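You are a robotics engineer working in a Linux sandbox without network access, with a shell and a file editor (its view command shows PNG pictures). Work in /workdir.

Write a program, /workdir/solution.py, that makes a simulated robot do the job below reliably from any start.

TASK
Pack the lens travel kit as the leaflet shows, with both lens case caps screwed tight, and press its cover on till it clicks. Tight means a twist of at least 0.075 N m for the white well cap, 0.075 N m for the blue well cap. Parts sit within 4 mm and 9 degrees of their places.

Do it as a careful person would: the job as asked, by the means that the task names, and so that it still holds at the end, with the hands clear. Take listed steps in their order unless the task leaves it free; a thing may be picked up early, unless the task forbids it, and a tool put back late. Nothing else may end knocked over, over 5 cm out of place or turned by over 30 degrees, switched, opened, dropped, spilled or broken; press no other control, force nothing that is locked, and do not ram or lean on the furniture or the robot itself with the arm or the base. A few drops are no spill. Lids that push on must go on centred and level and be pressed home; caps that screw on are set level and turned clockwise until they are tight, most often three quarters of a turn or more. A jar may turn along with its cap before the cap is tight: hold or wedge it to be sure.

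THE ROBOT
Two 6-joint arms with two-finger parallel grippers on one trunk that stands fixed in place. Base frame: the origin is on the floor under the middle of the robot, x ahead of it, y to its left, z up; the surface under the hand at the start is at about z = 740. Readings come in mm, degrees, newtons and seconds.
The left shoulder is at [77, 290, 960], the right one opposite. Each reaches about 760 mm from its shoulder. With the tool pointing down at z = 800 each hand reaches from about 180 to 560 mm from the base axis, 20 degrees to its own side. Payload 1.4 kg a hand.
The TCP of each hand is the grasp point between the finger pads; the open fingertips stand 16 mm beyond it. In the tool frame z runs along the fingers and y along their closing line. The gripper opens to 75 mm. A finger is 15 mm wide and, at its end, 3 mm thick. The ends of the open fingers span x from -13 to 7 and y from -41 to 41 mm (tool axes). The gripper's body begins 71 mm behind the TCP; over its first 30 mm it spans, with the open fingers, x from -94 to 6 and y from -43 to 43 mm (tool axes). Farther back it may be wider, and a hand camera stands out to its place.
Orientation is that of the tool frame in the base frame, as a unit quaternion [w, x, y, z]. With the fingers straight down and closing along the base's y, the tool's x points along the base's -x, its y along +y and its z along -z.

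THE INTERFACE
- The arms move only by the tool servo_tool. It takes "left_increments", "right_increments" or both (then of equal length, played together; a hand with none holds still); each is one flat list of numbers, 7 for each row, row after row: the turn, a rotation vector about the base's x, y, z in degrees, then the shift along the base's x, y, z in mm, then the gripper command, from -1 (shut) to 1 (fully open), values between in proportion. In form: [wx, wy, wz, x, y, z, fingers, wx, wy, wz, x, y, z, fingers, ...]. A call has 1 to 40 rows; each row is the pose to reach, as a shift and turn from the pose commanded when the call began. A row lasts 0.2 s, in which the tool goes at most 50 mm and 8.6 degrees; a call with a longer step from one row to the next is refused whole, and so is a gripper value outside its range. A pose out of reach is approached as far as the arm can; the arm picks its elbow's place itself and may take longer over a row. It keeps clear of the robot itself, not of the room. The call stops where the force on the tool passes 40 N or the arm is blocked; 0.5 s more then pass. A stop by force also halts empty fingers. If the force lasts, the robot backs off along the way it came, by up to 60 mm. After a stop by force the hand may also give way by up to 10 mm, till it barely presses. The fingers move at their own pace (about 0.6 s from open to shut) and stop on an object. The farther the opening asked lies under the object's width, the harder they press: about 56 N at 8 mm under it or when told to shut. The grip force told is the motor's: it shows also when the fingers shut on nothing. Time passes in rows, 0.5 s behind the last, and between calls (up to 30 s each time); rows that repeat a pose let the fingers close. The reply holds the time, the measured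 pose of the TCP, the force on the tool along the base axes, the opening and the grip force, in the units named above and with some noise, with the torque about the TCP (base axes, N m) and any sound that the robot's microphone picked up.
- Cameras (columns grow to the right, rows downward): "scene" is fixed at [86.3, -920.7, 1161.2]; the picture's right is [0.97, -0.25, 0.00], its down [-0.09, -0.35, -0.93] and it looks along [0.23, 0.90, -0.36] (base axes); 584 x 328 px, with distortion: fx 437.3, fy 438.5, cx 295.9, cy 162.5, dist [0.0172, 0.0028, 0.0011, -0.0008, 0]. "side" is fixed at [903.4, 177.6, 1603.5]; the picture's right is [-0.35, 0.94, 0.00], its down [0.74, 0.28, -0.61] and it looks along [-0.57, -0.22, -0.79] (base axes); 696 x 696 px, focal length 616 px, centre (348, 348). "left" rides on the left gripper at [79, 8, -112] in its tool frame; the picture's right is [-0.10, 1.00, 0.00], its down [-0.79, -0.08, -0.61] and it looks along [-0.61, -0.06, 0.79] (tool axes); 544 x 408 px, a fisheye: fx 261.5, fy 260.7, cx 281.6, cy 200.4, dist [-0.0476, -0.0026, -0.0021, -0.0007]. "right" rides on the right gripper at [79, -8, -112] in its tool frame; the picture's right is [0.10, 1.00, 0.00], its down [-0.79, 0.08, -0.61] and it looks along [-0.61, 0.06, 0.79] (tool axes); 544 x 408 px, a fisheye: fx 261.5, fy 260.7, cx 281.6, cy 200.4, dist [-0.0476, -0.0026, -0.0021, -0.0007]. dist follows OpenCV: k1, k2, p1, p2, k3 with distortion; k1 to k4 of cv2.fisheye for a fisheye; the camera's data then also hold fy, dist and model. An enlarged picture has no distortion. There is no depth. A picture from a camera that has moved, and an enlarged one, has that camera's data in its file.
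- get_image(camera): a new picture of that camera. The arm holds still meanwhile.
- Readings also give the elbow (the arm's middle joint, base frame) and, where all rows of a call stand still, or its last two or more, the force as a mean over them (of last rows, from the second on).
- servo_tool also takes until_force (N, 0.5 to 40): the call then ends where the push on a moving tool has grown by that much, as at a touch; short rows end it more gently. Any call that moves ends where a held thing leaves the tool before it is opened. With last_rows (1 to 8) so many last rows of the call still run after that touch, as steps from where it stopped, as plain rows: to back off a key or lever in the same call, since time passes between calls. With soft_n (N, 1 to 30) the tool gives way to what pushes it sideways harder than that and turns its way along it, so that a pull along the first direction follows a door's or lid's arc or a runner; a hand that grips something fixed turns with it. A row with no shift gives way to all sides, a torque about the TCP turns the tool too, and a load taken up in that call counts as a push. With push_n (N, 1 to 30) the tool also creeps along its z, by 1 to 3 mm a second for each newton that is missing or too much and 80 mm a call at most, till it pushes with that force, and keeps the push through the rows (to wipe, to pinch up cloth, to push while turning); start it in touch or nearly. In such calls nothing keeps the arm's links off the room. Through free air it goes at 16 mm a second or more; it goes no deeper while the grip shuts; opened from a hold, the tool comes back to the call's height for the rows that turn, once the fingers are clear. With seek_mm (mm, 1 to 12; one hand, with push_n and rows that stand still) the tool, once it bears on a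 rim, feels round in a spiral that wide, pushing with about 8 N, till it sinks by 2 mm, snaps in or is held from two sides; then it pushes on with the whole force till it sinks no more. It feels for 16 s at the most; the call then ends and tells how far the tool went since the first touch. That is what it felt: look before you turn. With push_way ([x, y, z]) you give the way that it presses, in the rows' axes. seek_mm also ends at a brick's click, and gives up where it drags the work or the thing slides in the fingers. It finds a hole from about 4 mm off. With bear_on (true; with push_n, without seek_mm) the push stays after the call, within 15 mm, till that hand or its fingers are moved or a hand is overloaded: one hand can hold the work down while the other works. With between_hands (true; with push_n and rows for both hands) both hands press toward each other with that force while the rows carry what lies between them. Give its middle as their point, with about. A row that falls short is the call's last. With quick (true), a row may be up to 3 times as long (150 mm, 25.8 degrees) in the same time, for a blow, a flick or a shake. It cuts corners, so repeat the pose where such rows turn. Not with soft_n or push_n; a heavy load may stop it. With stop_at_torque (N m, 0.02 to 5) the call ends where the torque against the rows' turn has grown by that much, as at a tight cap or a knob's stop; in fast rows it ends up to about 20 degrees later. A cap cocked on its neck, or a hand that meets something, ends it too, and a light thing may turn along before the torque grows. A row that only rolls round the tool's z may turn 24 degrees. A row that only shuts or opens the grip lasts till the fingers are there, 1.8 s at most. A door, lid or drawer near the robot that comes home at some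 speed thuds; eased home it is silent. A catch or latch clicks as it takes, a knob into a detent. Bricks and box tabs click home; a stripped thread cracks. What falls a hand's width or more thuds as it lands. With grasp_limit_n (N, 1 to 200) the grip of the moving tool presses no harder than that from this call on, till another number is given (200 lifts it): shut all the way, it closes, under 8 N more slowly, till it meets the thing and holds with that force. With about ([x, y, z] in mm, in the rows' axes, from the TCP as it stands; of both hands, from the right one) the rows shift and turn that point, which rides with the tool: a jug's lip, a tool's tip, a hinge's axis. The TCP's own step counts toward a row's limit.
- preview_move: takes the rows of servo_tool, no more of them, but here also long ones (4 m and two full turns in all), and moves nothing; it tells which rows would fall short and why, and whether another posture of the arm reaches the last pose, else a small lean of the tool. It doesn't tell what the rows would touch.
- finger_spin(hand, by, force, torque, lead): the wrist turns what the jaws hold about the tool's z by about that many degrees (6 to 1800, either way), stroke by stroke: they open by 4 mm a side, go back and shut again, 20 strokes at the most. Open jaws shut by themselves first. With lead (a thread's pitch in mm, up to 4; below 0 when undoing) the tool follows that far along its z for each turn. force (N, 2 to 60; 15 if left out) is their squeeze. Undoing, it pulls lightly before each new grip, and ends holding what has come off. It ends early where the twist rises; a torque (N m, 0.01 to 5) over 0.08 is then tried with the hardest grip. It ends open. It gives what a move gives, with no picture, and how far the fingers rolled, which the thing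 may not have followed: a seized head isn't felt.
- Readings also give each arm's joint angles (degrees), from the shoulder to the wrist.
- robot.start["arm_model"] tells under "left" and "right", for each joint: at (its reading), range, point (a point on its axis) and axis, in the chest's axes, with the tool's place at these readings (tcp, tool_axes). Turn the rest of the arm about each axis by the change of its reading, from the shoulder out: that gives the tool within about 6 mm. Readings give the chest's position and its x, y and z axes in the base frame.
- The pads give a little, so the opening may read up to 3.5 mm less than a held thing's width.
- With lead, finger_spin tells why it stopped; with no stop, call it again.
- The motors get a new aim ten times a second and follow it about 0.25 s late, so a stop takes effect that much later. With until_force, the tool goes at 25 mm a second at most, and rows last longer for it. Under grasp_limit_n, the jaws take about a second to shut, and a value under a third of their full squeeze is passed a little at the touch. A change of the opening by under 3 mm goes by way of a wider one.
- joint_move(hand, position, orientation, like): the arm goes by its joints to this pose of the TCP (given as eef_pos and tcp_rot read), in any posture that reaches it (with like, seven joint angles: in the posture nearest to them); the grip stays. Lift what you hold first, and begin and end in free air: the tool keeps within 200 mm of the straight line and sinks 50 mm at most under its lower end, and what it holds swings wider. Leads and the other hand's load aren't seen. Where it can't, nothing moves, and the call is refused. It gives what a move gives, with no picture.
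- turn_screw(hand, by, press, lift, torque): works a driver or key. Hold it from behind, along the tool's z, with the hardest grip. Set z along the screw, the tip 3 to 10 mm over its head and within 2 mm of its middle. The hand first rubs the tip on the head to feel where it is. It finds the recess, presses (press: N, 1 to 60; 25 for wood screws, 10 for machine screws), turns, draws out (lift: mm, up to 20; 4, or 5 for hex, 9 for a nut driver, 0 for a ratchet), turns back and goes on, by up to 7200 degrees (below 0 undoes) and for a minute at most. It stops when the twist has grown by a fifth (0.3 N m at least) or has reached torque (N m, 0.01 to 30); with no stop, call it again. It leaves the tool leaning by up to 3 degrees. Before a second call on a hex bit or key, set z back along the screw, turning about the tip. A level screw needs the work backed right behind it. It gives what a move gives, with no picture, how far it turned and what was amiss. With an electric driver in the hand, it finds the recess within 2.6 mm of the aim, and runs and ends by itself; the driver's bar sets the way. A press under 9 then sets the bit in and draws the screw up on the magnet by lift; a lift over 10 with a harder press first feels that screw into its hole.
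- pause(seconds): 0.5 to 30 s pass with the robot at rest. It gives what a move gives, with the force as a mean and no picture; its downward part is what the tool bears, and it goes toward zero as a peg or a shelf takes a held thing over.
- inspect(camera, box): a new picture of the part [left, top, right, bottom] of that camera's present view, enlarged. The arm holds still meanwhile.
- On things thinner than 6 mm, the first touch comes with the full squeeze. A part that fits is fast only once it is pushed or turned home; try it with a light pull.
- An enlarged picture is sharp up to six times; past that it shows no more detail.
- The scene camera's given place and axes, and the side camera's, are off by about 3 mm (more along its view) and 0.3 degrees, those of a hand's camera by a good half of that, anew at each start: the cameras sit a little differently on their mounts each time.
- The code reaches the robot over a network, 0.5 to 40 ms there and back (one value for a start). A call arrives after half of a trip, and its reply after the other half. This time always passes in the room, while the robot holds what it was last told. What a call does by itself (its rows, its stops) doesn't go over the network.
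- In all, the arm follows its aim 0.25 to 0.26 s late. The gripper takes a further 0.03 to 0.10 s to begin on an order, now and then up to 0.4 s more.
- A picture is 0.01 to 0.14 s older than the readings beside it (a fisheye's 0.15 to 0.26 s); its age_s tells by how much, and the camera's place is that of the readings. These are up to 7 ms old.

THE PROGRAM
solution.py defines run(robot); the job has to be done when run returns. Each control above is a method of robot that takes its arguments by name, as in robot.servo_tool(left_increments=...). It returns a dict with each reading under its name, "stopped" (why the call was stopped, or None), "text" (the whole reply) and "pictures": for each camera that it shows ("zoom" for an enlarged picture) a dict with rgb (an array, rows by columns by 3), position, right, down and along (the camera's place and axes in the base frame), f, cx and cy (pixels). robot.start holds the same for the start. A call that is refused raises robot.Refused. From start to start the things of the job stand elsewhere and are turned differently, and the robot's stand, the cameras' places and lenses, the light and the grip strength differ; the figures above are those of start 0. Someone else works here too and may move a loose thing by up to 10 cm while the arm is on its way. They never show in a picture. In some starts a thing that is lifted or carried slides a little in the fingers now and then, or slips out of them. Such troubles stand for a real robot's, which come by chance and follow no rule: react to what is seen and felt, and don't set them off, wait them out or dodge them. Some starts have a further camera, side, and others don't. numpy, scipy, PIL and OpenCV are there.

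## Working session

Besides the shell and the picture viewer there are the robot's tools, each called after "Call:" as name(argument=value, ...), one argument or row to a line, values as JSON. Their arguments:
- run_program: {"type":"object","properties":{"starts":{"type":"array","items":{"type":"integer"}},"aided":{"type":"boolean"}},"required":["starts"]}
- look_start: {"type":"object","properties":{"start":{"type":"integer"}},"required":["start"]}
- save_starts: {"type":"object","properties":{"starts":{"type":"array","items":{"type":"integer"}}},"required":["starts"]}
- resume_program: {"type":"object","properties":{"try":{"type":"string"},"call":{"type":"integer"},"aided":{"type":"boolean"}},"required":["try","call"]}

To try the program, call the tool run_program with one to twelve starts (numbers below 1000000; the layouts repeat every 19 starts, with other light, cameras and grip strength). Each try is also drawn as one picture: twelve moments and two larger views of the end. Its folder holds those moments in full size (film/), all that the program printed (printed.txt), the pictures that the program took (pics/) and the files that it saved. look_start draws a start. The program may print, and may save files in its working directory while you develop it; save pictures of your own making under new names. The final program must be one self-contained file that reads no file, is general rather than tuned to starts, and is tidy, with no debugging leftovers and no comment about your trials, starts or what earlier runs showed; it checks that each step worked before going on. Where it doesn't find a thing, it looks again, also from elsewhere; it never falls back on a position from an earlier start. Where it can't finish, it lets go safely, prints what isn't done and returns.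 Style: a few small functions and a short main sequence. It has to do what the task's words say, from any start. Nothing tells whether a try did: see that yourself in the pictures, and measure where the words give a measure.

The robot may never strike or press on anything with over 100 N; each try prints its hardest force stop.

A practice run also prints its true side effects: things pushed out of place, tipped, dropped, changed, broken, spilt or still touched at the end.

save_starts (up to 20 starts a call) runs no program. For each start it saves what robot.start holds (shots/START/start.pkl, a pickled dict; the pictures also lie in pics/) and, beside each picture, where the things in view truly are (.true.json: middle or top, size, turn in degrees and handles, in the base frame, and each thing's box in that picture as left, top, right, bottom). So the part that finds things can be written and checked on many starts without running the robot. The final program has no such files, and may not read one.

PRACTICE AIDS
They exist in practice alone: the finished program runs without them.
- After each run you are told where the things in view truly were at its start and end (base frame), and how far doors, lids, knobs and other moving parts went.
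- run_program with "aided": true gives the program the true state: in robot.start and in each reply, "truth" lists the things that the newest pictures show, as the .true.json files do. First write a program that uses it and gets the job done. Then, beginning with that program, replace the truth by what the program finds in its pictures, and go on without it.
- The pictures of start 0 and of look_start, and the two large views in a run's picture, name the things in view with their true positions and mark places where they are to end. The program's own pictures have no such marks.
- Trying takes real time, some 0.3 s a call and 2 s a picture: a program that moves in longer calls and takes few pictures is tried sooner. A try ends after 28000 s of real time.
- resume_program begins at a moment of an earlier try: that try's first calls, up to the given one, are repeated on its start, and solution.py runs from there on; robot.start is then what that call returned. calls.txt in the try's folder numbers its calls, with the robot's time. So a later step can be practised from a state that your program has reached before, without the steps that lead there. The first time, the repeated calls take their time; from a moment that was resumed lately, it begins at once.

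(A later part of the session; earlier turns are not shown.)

View /workdir/tmp/side0.png

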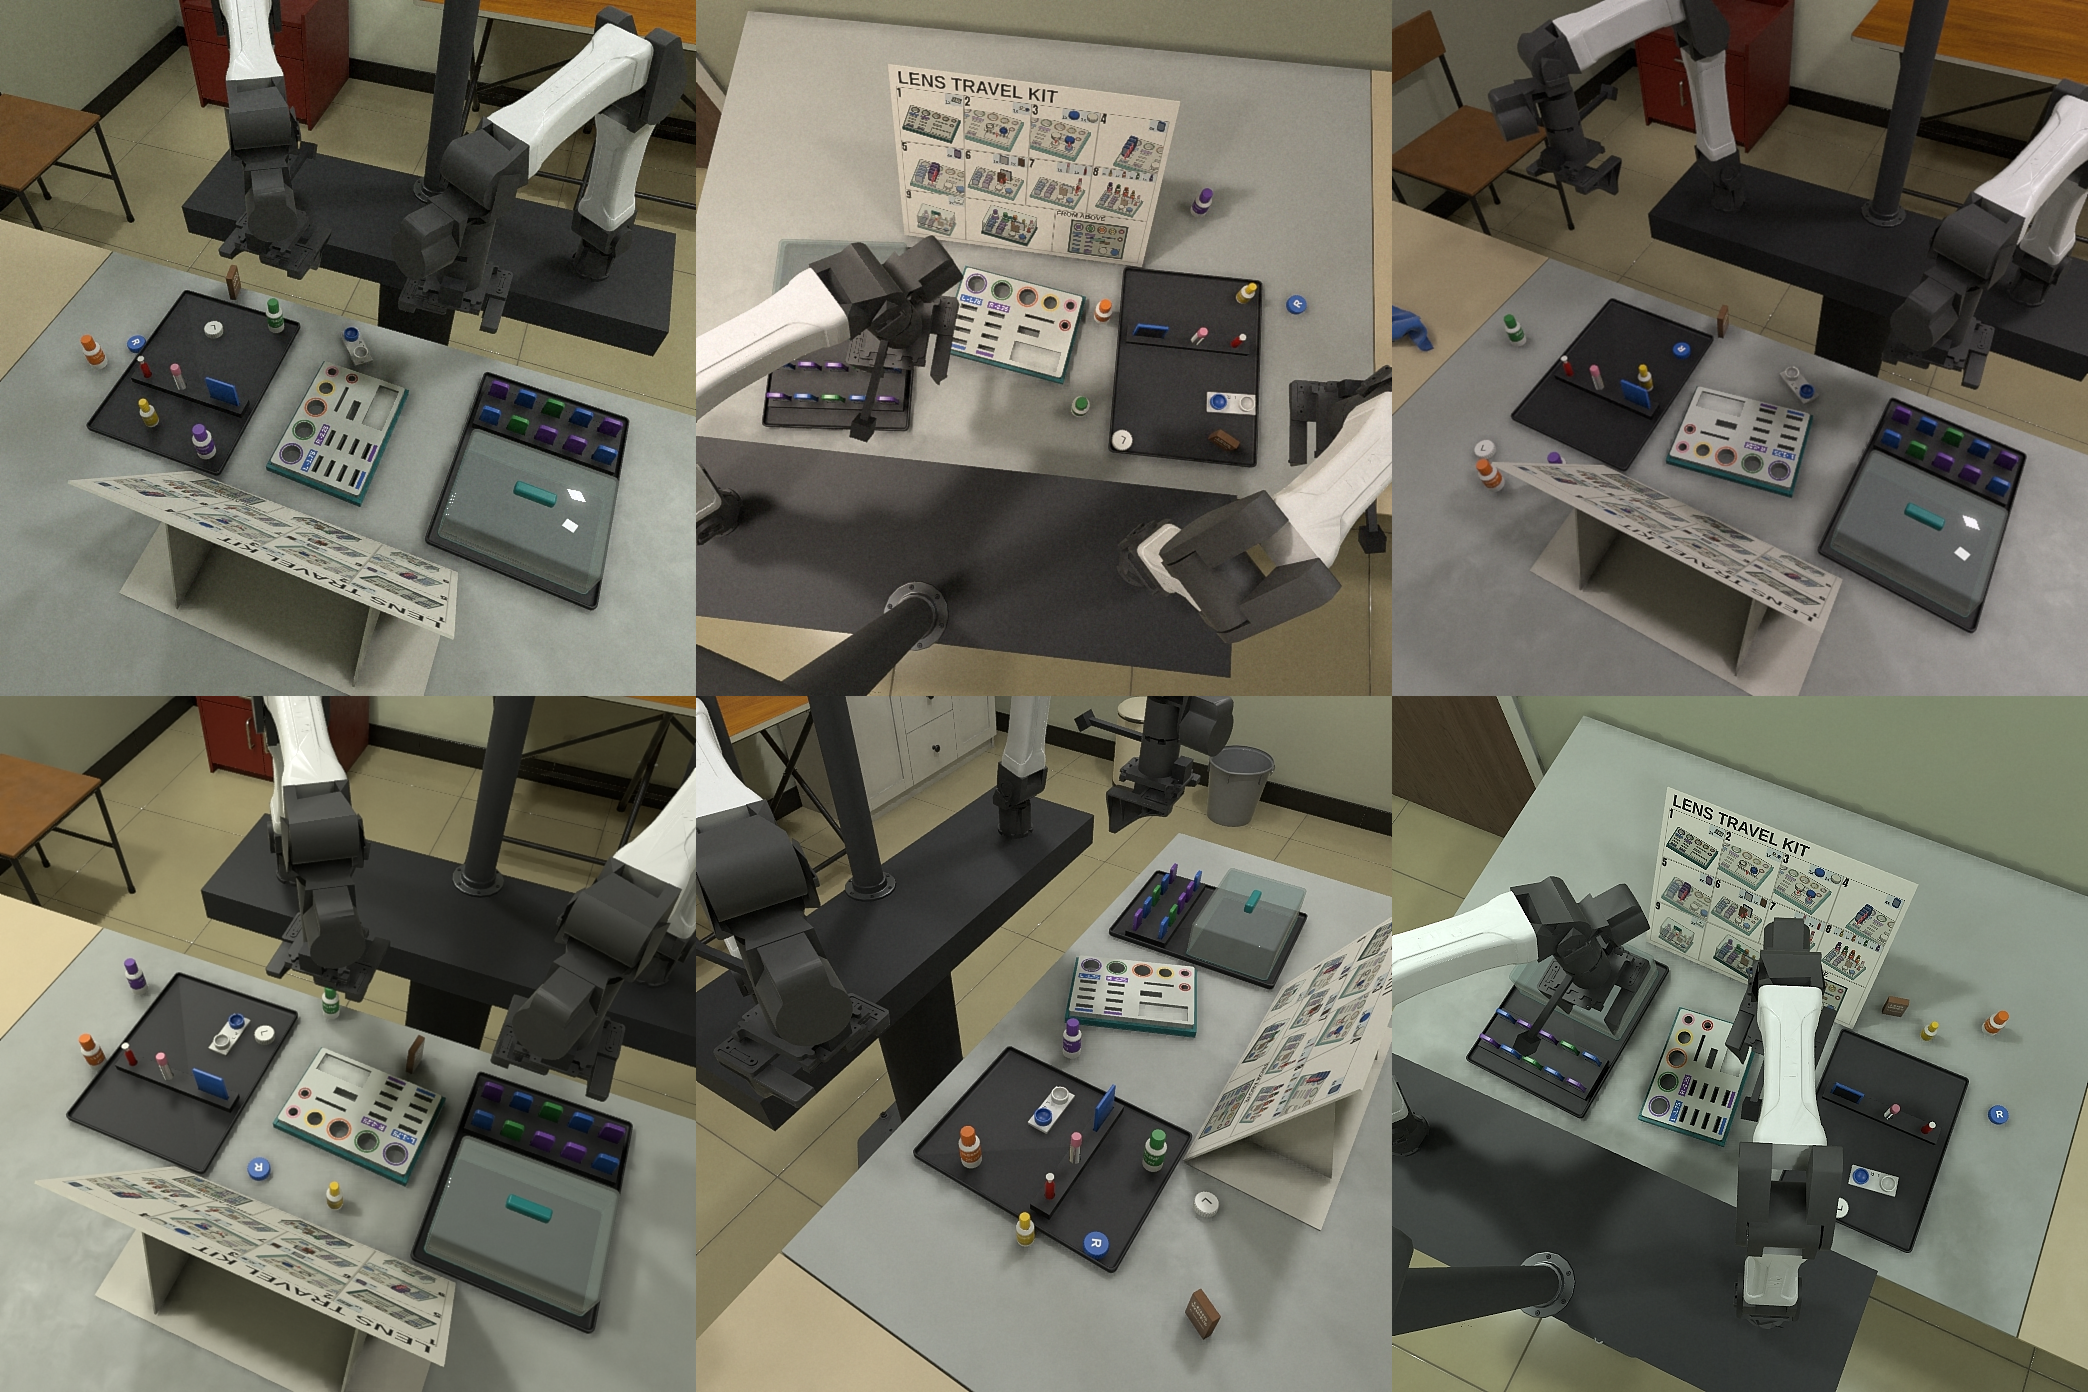

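View /workdir/tmp/side1.png

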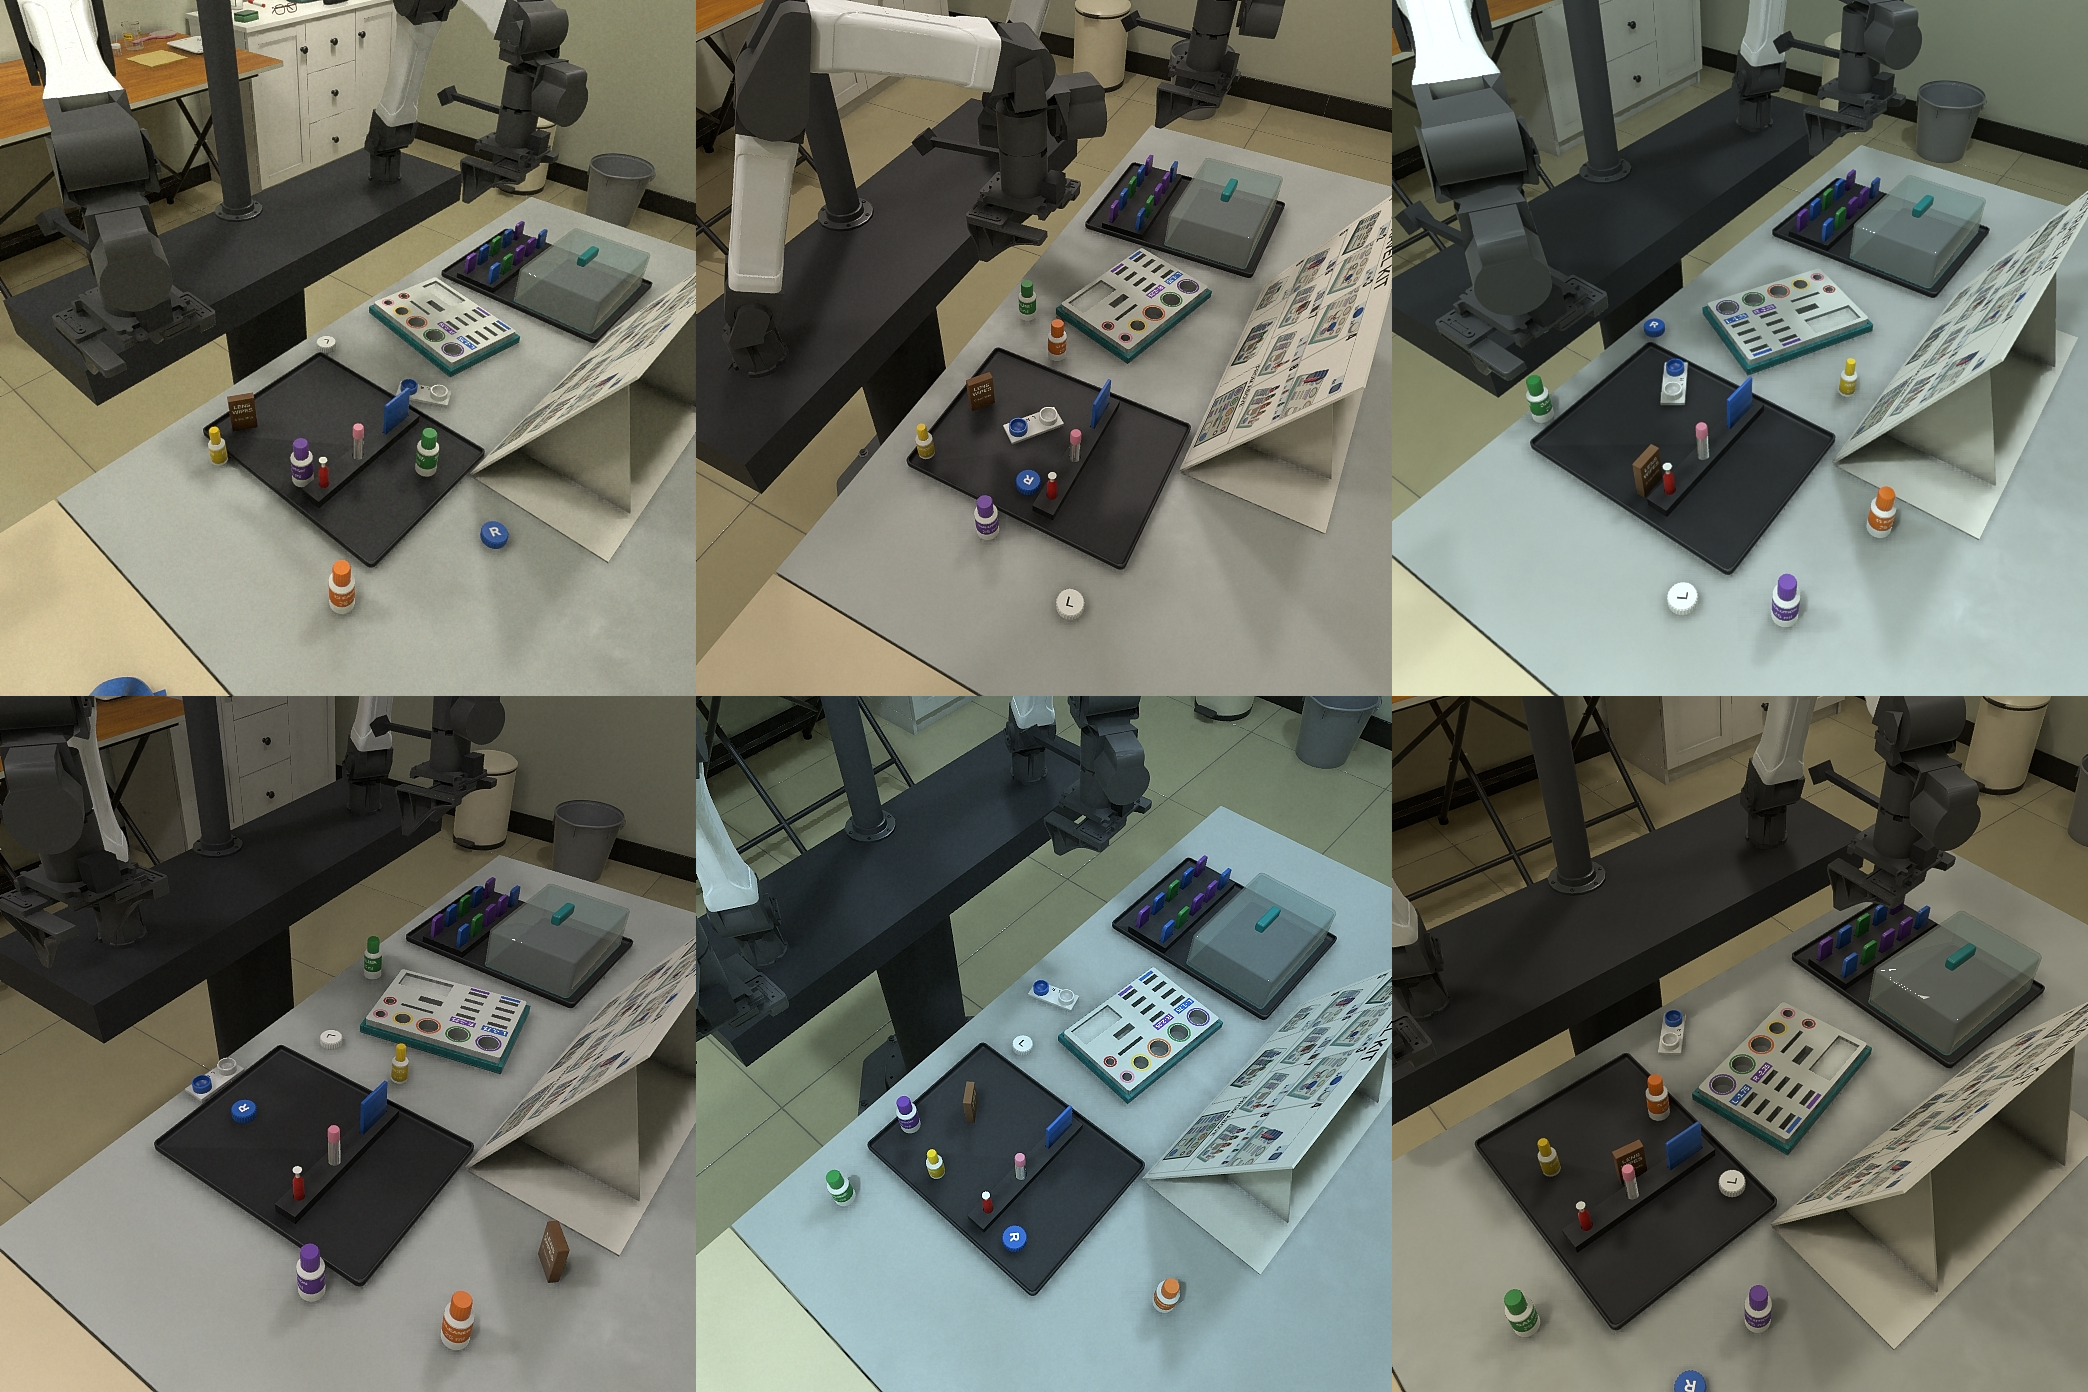

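View /workdir/tmp/side2.png

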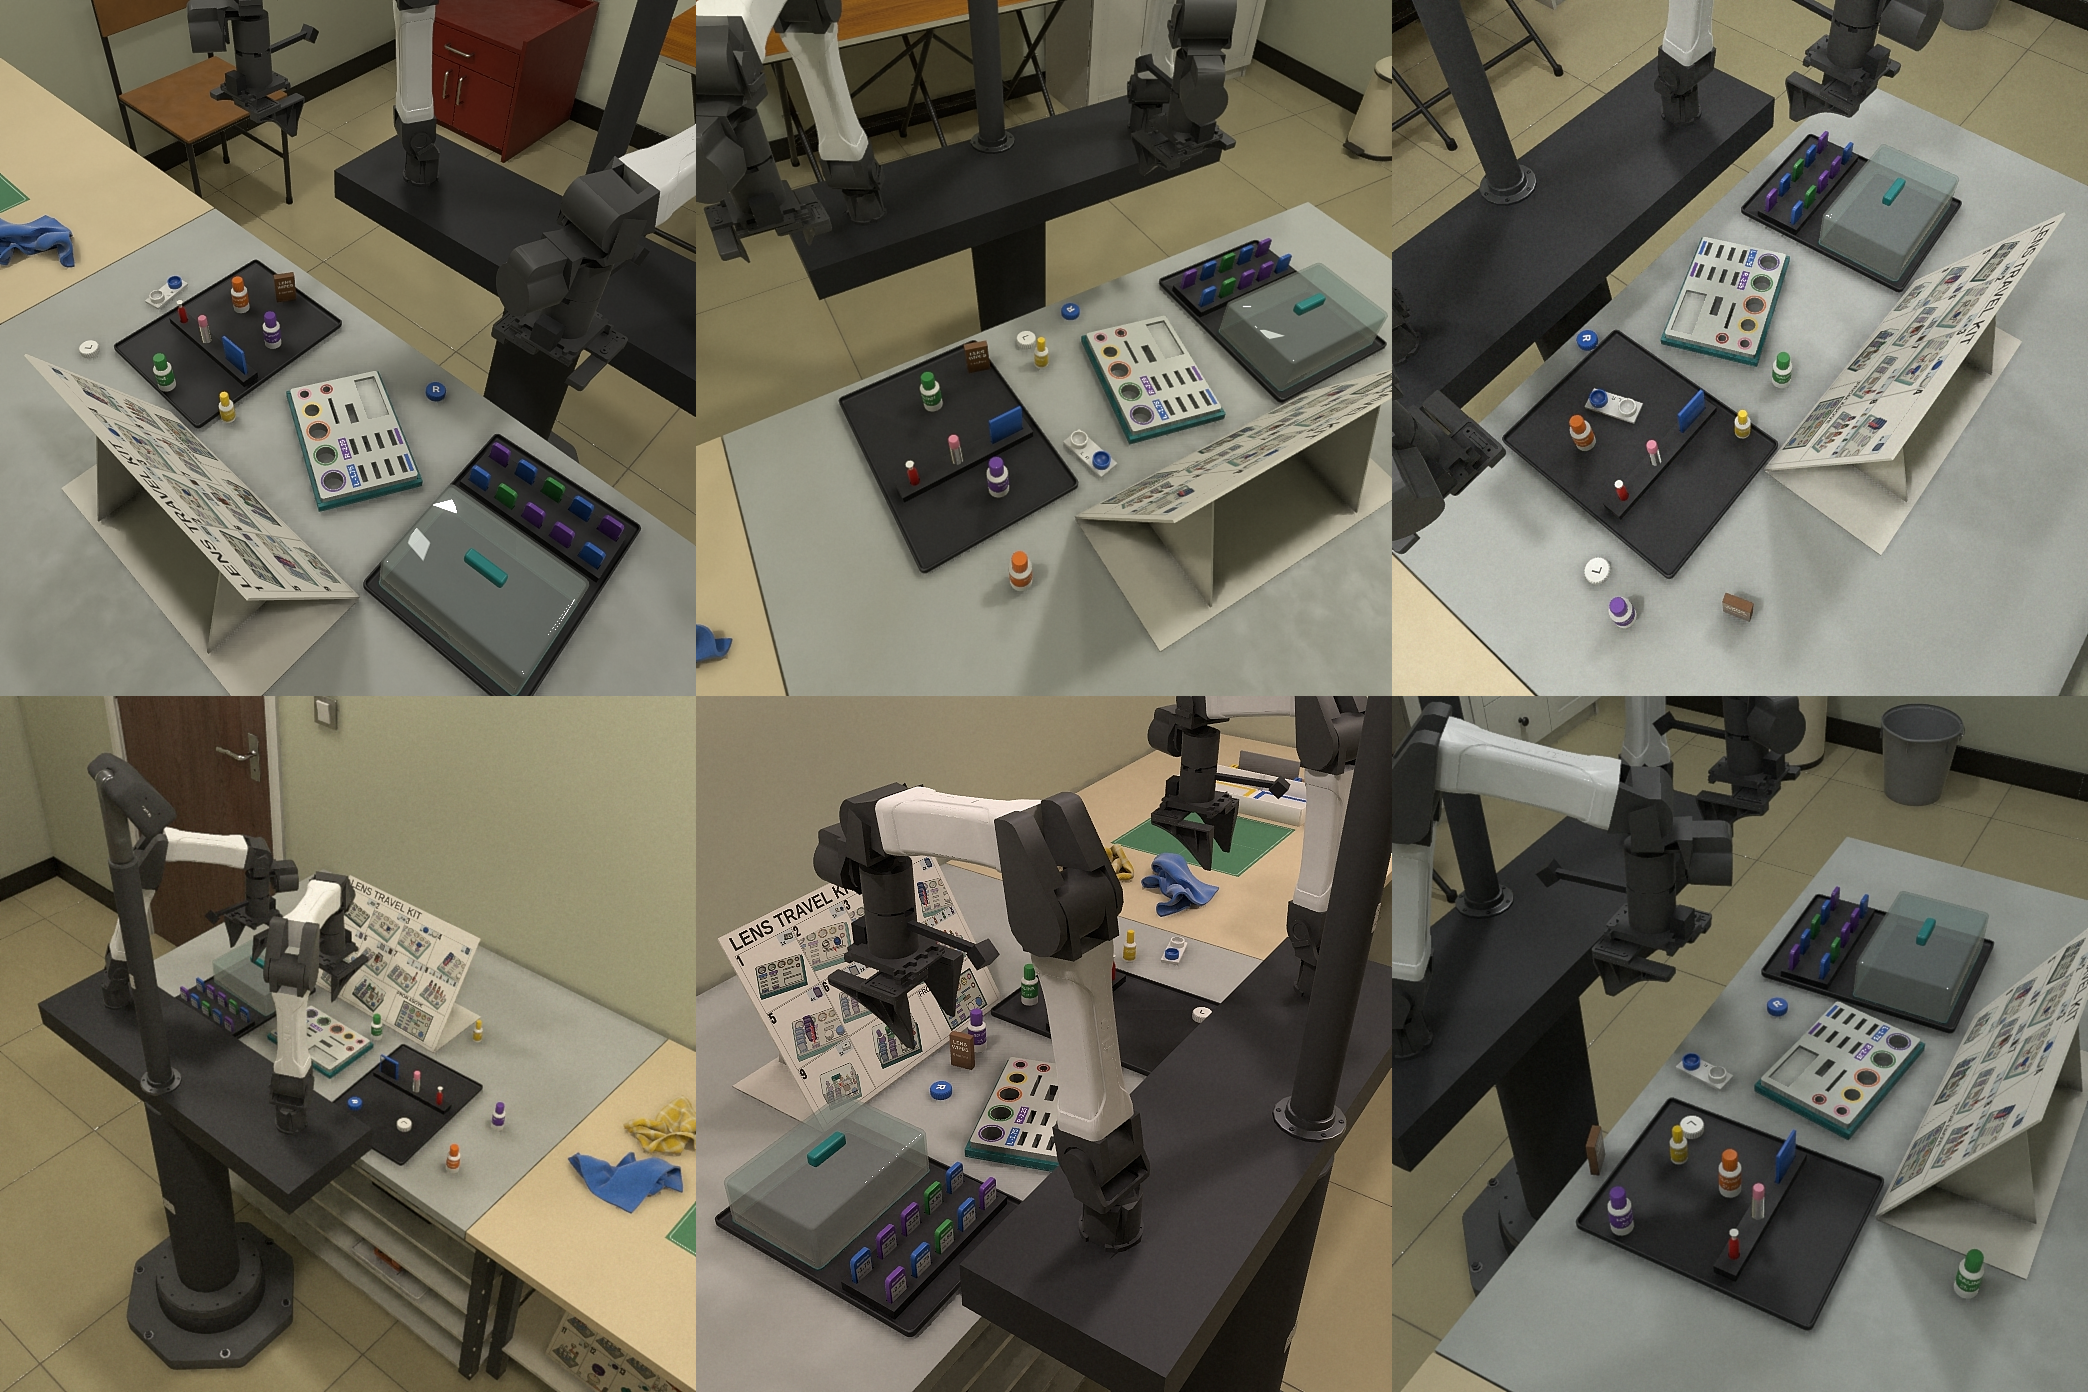

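```bash
cd /workdir; cat > solution.py <<'E'
import pickle, time
def run(robot):
    print(robot.start.get('truth'))
    print([a for a in dir(robot) if not a.startswith('_')])
    for box in ([190,60,490,270],[195,80,335,200],[320,90,480,215],[195,140,335,250],[320,150,470,265],[350,205,440,265],[250,260,400,390],[420,300,570,470],[60,340,230,440],[495,380,575,460]):
        r=robot.inspect(camera='side',box=box)
        print(r['text'], r.keys(), {k:(v if k!='rgb' else v.shape) for k,v in r['pictures']['zoom'].items()})
        print(r.get('truth'))
E
```

```text
(no output)
```

Call:
run_program(
  starts=[1],
  aided=true,
)

```text
start 1: the program ran to its end; ended at 0 s after 10 calls; force stops 0; side effects: none; picture: runs/002_start1/film.png
truly, at the start (base frame, mm): travel kit base middle [412.0, -75.0, 752.0], turned -99.0 degrees; blue lens blister middle [295.0, 288.0, 769.0], turned -86.0 degrees; purple lens blister middle [298.0, 245.0, 769.0], turned -86.0 degrees; purple lens blister middle [302.0, 201.0, 769.0], turned -86.0 degrees; blue lens blister middle [308.0, 113.0, 769.0], turned -86.0 degrees; purple lens blister middle [243.0, 285.0, 769.0], turned -86.0 degrees; blue lens blister middle [246.0, 241.0, 769.0], turned -86.0 degrees; blue lens blister middle [253.0, 153.0, 769.0], turned -86.0 degrees; purple lens blister middle [256.0, 109.0, 769.0], turned -86.0 degrees; sealed solution bottle middle [659.0, -378.0, 775.0], turned 111.0 degrees; sealed saline bottle middle [281.0, -201.0, 775.0], turned -108.0 degrees; sealed cleaner bottle middle [444.0, -224.0, 775.0], turned -88.0 degrees; sealed drops bottle middle [502.0, -461.0, 774.0], turned -81.0 degrees; tweezers tube middle [415.0, -383.0, 779.0],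 turned -90.0 degrees; lens wand middle [415.0, -448.0, 774.0], turned -90.0 degrees; pocket mirror middle [415.0, -303.0, 778.0], turned -90.0 degrees
truly, at the end (base frame, mm): travel kit base middle [412.0, -75.0, 752.0], turned -99.0 degrees; blue lens blister middle [295.0, 288.0, 769.0], turned -86.0 degrees; purple lens blister middle [298.0, 245.0, 769.0], turned -86.0 degrees; purple lens blister middle [302.0, 201.0, 769.0], turned -86.0 degrees; blue lens blister middle [308.0, 113.0, 769.0], turned -86.0 degrees; purple lens blister middle [243.0, 285.0, 769.0], turned -86.0 degrees; blue lens blister middle [246.0, 241.0, 769.0], turned -86.0 degrees; blue lens blister middle [253.0, 153.0, 769.0], turned -86.0 degrees; purple lens blister middle [256.0, 109.0, 769.0], turned -86.0 degrees; sealed solution bottle middle [659.0, -378.0, 775.0], turned 111.0 degrees; sealed saline bottle middle [281.0, -201.0, 775.0], turned -108.0 degrees; sealed cleaner bottle middle [444.0, -224.0, 775.0], turned -88.0 degrees; sealed drops bottle middle [502.0, -461.0, 774.0], turned -81.0 degrees; tweezers tube middle [415.0, -383.0, 779.0], turned -90.0 degrees; lens wand middle [415.0, -448.0, 774.0], turned -90.0 degrees; pocket mirror middle [415.0, -303.0, 778.0], turned -90.0 degrees
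1054, -0.2377]), 'along': array([ 0.2363,  0.0258, -0.9713]), 'f': 5743.3, 'cx': -1278.9, 'cy': -278.4, 'age_s': 0.065, 'rgb': (696, 696, 3)}
[{'name': 'travel kit base', 'centre': [412.0, -75.0, 752.0], 'size': [216.0, 156.0, 24.0], 'yaw': -99.0, 'tilt': 0, 'foot_top_z': [740.0, 764.0]}, {'name': 'blue lens blister', 'centre': [295.0, 288.0, 769.0], 'size': [28.0, 7.0, 46.0], 'yaw': -86.0, 'tilt': 0, 'foot_top_z': [746.0, 792.0]}, {'name': 'purple lens blister', 'centre': [298.0, 245.0, 769.0], 'size': [28.0, 7.0, 46.0], 'yaw': -86.0, 'tilt': 0, 'foot_top_z': [746.0, 792.0]}, {'name': 'purple lens blister', 'centre': [302.0, 201.0, 769.0], 'size': [28.0, 7.0, 46.0], 'yaw': -86.0, 'tilt': 0, 'foot_top_z': [746.0, 792.0]}, {'name': 'blue lens blister', 'centre': [308.0, 113.0, 769.0], 'size': [28.0, 7.0, 46.0], 'yaw': -86.0, 'tilt': 0, 'foot_top_z': [746.0, 792.0]}, {'name': 'purple lens blister', 'centre': [243.0, 285.0, 769.0], 'size': [28.0, 7.0, 46.0], 'yaw': -86.0, 'tilt': 0, 'foot_top_z': [746.0, 792.0]}, {'name': 'blue lens blister', 'centre': [246.0, 241.0, 769.0], 'size': [28.0, 7.0, 46.0], 'yaw': -86.0, 'tilt': 0, 'foot_top_z': [746.0, 792.0]}, {'name': 'blue lens blister', 'centre': [253.0, 153.0, 769.0], 'size': [28.0, 7.0, 46.0], 'yaw': -86.0, 'tilt': 0, 'foot_top_z': [746.0, 792.0]}, {'name': 'purple lens blister', 'centre': [256.0, 109.0, 769.0], 'size': [28.0, 7.0, 46.0], 'yaw': -86.0, 'tilt': 0, 'foot_top_z': [746.0, 792.0]}, {'name': 'sealed solution bottle', 'centre': [659.0, -378.0, 775.0], 'size': [28.0, 28.0, 70.0], 'yaw': 111.0, 'tilt': 0, 'foot_top_z': [740.0, 810.0]}, {'name': 'sealed saline bottle', 'centre': [281.0, -201.0, 775.0], 'size': [28.0, 28.0, 70.0], 'yaw': -108.0, 'tilt': 0, 'foot_top_z': [740.0, 810.0]}, {'name': 'sealed cleaner bottle',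 'centre': [444.0, -224.0, 775.0], 'size': [28.0, 28.0, 70.0], 'yaw': -88.0, 'tilt': 0, 'foot_top_z': [740.0, 810.0]}, {'name': 'sealed drops bottle', 'centre': [502.0, -461.0, 774.0], 'size': [22.0, 22.0, 60.0], 'yaw': -81.0, 'tilt': 0, 'foot_top_z': [744.0, 804.0]}, {'name': 'tweezers tube', 'centre': [415.0, -383.0, 779.0], 'size': [14.0, 14.0, 66.0], 'yaw': -90.0, 'tilt': 0, 'foot_top_z': [746.0, 812.0]}, {'name': 'lens wand', 'centre': [415.0, -448.0, 774.0], 'size': [12.0, 12.0, 57.0], 'yaw': -90.0, 'tilt': 0, 'foot_top_z': [746.0, 803.0]}, {'name': 'pocket mirror', 'centre': [415.0, -303.0, 778.0], 'size': [50.0, 5.0, 64.0], 'yaw': -90.0, 'tilt': 0, 'foot_top_z': [746.0, 810.0]}]
```

```bash
cd /workdir; ls -R runs | head -60; cut -c1-400 runs/002_start1/printed.txt | head -12; cat runs/002_start1/calls.txt
```

```text
runs:
002_start1

runs/002_start1:
calls.txt
film
film.png
pics
printed.txt
solution.py

runs/002_start1/film:
00_0s.png
01_0s.png
02_0s.png
03_0s.png
04_0s.png
05_0s.png
06_0s.png
07_0s.png
08_0s.png
09_0s.png
10_0s.png
11_0s.png

runs/002_start1/pics:
000_left.json
000_left.png
000_right.json
000_right.png
000_scene.json
000_scene.png
000_side.json
000_side.png
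001_zoom.json
001_zoom.png
002_zoom.json
002_zoom.png
003_zoom.json
003_zoom.png
004_zoom.json
004_zoom.png
005_zoom.json
005_zoom.png
006_zoom.json
006_zoom.png
007_zoom.json
007_zoom.png
008_zoom.json
008_zoom.png
009_zoom.json
009_zoom.png
010_zoom.json
010_zoom.png
[{'name': 'travel kit base', 'centre': [412.0, -75.0, 752.0], 'size': [216.0, 156.0, 24.0], 'yaw': -99.0, 'tilt': 0, 'foot_top_z': [740.0, 764.0]}, {'name': 'blue lens blister', 'centre': [295.0, 288.0, 769.0], 'size': [28.0, 7.0, 46.0], 'yaw': -86.0, 'tilt': 0, 'foot_top_z': [746.0, 792.0]}, {'name': 'purple lens blister', 'centre': [298.0, 245.0, 769.0], 'size': [28.0, 7.0, 46.0], 'yaw': -86.0, 
['Refused', 'start']
2.32 times; it has an f, cx and cy of its own dict_keys(['stopped', 'text', '2.32 times; it has an f, cx and cy of its own', 'truth', 'pictures']) {'position': array([ 114.7, -157.2, 1823.4]), 'right': array([ 0.1085, -0.9941,  0.    ]), 'down': array([-0.9656, -0.1054, -0.2377]), 'along': array([ 0.2363,  0.0258, -0.9713]), 'f': 1531.5, 'cx': 366.6, 'cy': 772.6, 'age_s': 0.072, 'rgb': (696, 696, 
[{'name': 'travel kit base', 'centre': [412.0, -75.0, 752.0], 'size': [216.0, 156.0, 24.0], 'yaw': -99.0, 'tilt': 0, 'foot_top_z': [740.0, 764.0]}, {'name': 'blue lens blister', 'centre': [295.0, 288.0, 769.0], 'size': [28.0, 7.0, 46.0], 'yaw': -86.0, 'tilt': 0, 'foot_top_z': [746.0, 792.0]}, {'name': 'purple lens blister', 'centre': [298.0, 245.0, 769.0], 'size': [28.0, 7.0, 46.0], 'yaw': -86.0, 
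4.97 times; it has an f, cx and cy of its own dict_keys(['stopped', 'text', '4.97 times; it has an f, cx and cy of its own', 'truth', 'pictures']) {'position': array([ 114.7, -157.2, 1823.4]), 'right': array([ 0.1085, -0.9941,  0.    ]), 'down': array([-0.9656, -0.1054, -0.2377]), 'along': array([ 0.2363,  0.0258, -0.9713]), 'f': 3281.9, 'cx': 760.6, 'cy': 1382.1, 'age_s': 0.078, 'rgb': (696, 696,
[{'name': 'travel kit base', 'centre': [412.0, -75.0, 752.0], 'size': [216.0, 156.0, 24.0], 'yaw': -99.0, 'tilt': 0, 'foot_top_z': [740.0, 764.0]}, {'name': 'blue lens blister', 'centre': [295.0, 288.0, 769.0], 'size': [28.0, 7.0, 46.0], 'yaw': -86.0, 'tilt': 0, 'foot_top_z': [746.0, 792.0]}, {'name': 'purple lens blister', 'centre': [298.0, 245.0, 769.0], 'size': [28.0, 7.0, 46.0], 'yaw': -86.0, 
4.35 times; it has an f, cx and cy of its own dict_keys(['stopped', 'text', '4.35 times; it has an f, cx and cy of its own', 'truth', 'pictures']) {'position': array([ 114.7, -157.2, 1823.4]), 'right': array([ 0.1085, -0.9941,  0.    ]), 'down': array([-0.9656, -0.1054, -0.2377]), 'along': array([ 0.2363,  0.0258, -0.9713]), 'f': 2871.6, 'cx': 121.8, 'cy': 1198.4, 'age_s': 0.085, 'rgb': (696, 696,
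[{'name': 'travel kit base', 'centre': [412.0, -75.0, 752.0], 'size': [216.0, 156.0, 24.0], 'yaw': -99.0, 'tilt': 0, 'foot_top_z': [740.0, 764.0]}, {'name': 'blue lens blister', 'centre': [295.0, 288.0, 769.0], 'size': [28.0, 7.0, 46.0], 'yaw': -86.0, 'tilt': 0, 'foot_top_z': [746.0, 792.0]}, {'name': 'purple lens blister', 'centre': [298.0, 245.0, 769.0], 'size': [28.0, 7.0, 46.0], 'yaw': -86.0, 
4.97 times; it has an f, cx and cy of its own dict_keys(['stopped', 'text', '4.97 times; it has an f, cx and cy of its own', 'truth', 'pictures']) {'position': array([ 114.7, -157.2, 1823.4]), 'right': array([ 0.1085, -0.9941,  0.    ]), 'down': array([-0.9656, -0.1054, -0.2377]), 'along': array([ 0.2363,  0.0258, -0.9713]), 'f': 3281.9, 'cx': 760.6, 'cy': 1108.6, 'age_s': 0.092, 'rgb': (696, 696,
[{'name': 'travel kit base', 'centre': [412.0, -75.0, 752.0], 'size': [216.0, 156.0, 24.0], 'yaw': -99.0, 'tilt': 0, 'foot_top_z': [740.0, 764.0]}, {'name': 'blue lens blister', 'centre': [295.0, 288.0, 769.0], 'size': [28.0, 7.0, 46.0], 'yaw': -86.0, 'tilt': 0, 'foot_top_z': [746.0, 792.0]}, {'name': 'purple lens blister', 'centre': [298.0, 245.0, 769.0], 'size': [28.0, 7.0, 46.0], 'yaw': -86.0, 
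4.64 times; it has an f, cx and cy of its own dict_keys(['stopped', 'text', '4.64 times; it has an f, cx and cy of its own', 'truth', 'pictures']) {'position': array([ 114.7, -157.2, 1823.4]), 'right': array([ 0.1085, -0.9941,  0.    ]), 'down': array([-0.9656, -0.1054, -0.2377]), 'along': array([ 0.2363,  0.0258, -0.9713]), 'f': 3063.1, 'cx': 129.9, 'cy': 999.9, 'age_s': 0.065, 'rgb': (696, 696, 
[{'name': 'travel kit base', 'centre': [412.0, -75.0, 752.0], 'size': [216.0, 156.0, 24.0], 'yaw': -99.0, 'tilt': 0, 'foot_top_z': [740.0, 764.0]}, {'name': 'blue lens blister', 'centre': [295.0, 288.0, 769.0], 'size': [28.0, 7.0, 46.0], 'yaw': -86.0, 'tilt': 0, 'foot_top_z': [746.0, 792.0]}, {'name': 'purple lens blister', 'centre': [298.0, 245.0, 769.0], 'size': [28.0, 7.0, 46.0], 'yaw': -86.0, 
1 0.1 s inspect
2 0.1 s inspect
3 0.1 s inspect
4 0.2 s inspect
5 0.2 s inspect
6 0.2 s inspect
7 0.3 s inspect
8 0.3 s inspect
9 0.4 s inspect
10 0.4 s inspect
```

View /workdir/runs/002_start1/film.png

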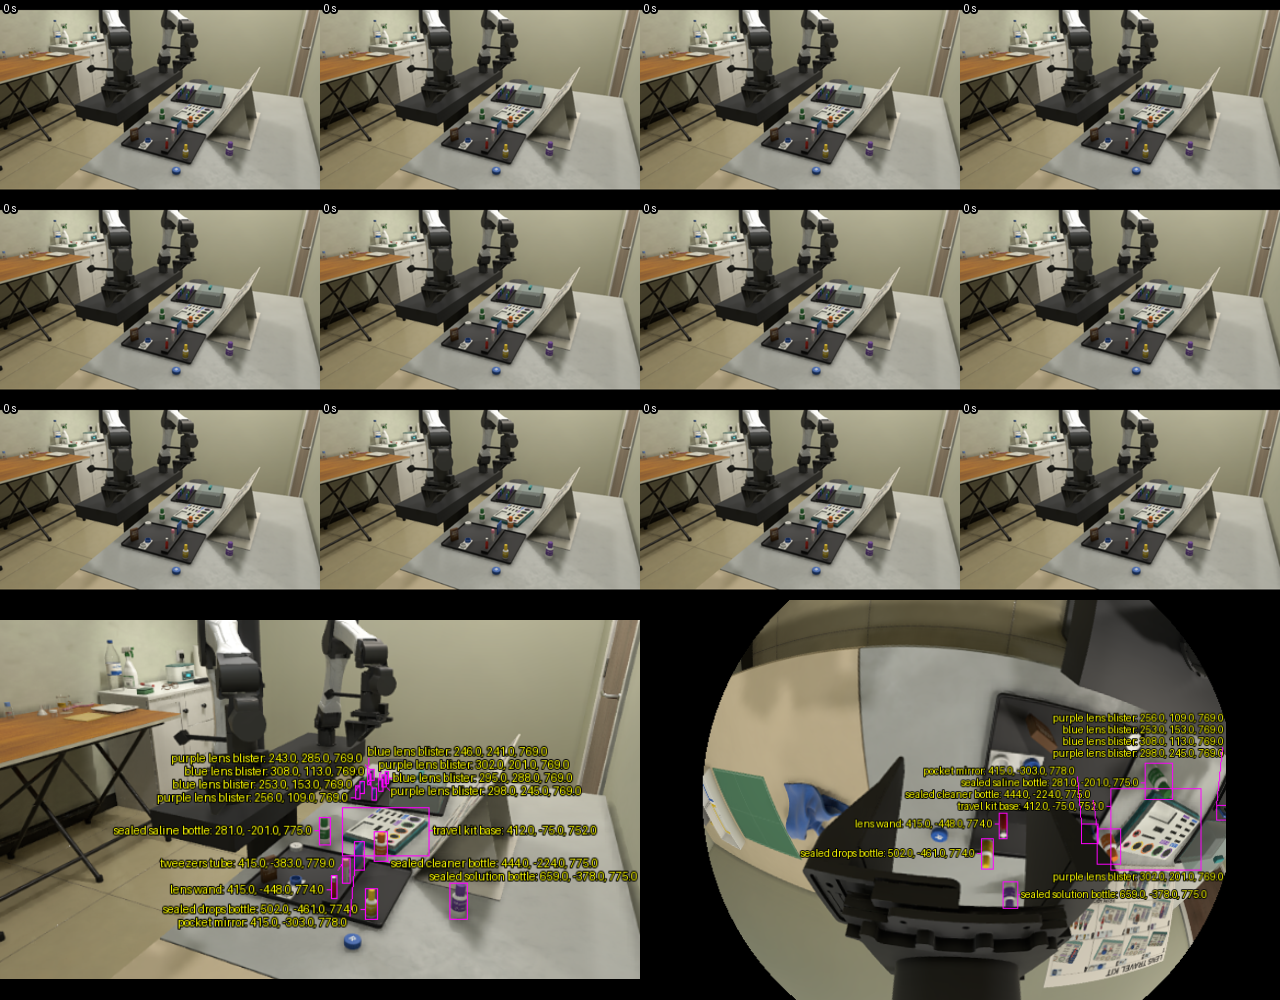

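```bash
cd /workdir; cat > mont.py <<'E'
import sys,cv2,numpy as np
def mont(files,out,cols=3,size=None,label=True):
    ims=[cv2.imread(f) if isinstance(f,str) else f for f in files]
    if size: ims=[cv2.resize(i,None,fx=size/i.shape[1],fy=size/i.shape[1],interpolation=cv2.INTER_AREA) for i in ims]
    h=max(i.shape[0] for i in ims);w=max(i.shape[1] for i in ims)
    rows=(len(ims)+cols-1)//cols
    M=np.zeros((rows*h,cols*w,3),np.uint8)
    for k,i in enumerate(ims):
        y,x=k//cols*h,k%cols*w
        M[y:y+i.shape[0],x:x+i.shape[1]]=i
        if label and isinstance(files[k],str): cv2.putText(M,files[k].split('/')[-1][:-4],(x+3,y+14),0,0.5,(0,255,255),1)
    cv2.imwrite(out,M)
if __name__=='__main__':
    mont(sys.argv[4:],sys.argv[1],int(sys.argv[2]),int(sys.argv[3]) or None)
E
P=runs/002_start1/pics; python3 mont.py tmp/a.png 2 0 $P/00[2-5]_zoom.png;  python3 mont.py tmp/b.png 3 0 $P/00[16789]_zoom.png $P/010_zoom.png
```

```text
(no output)
```

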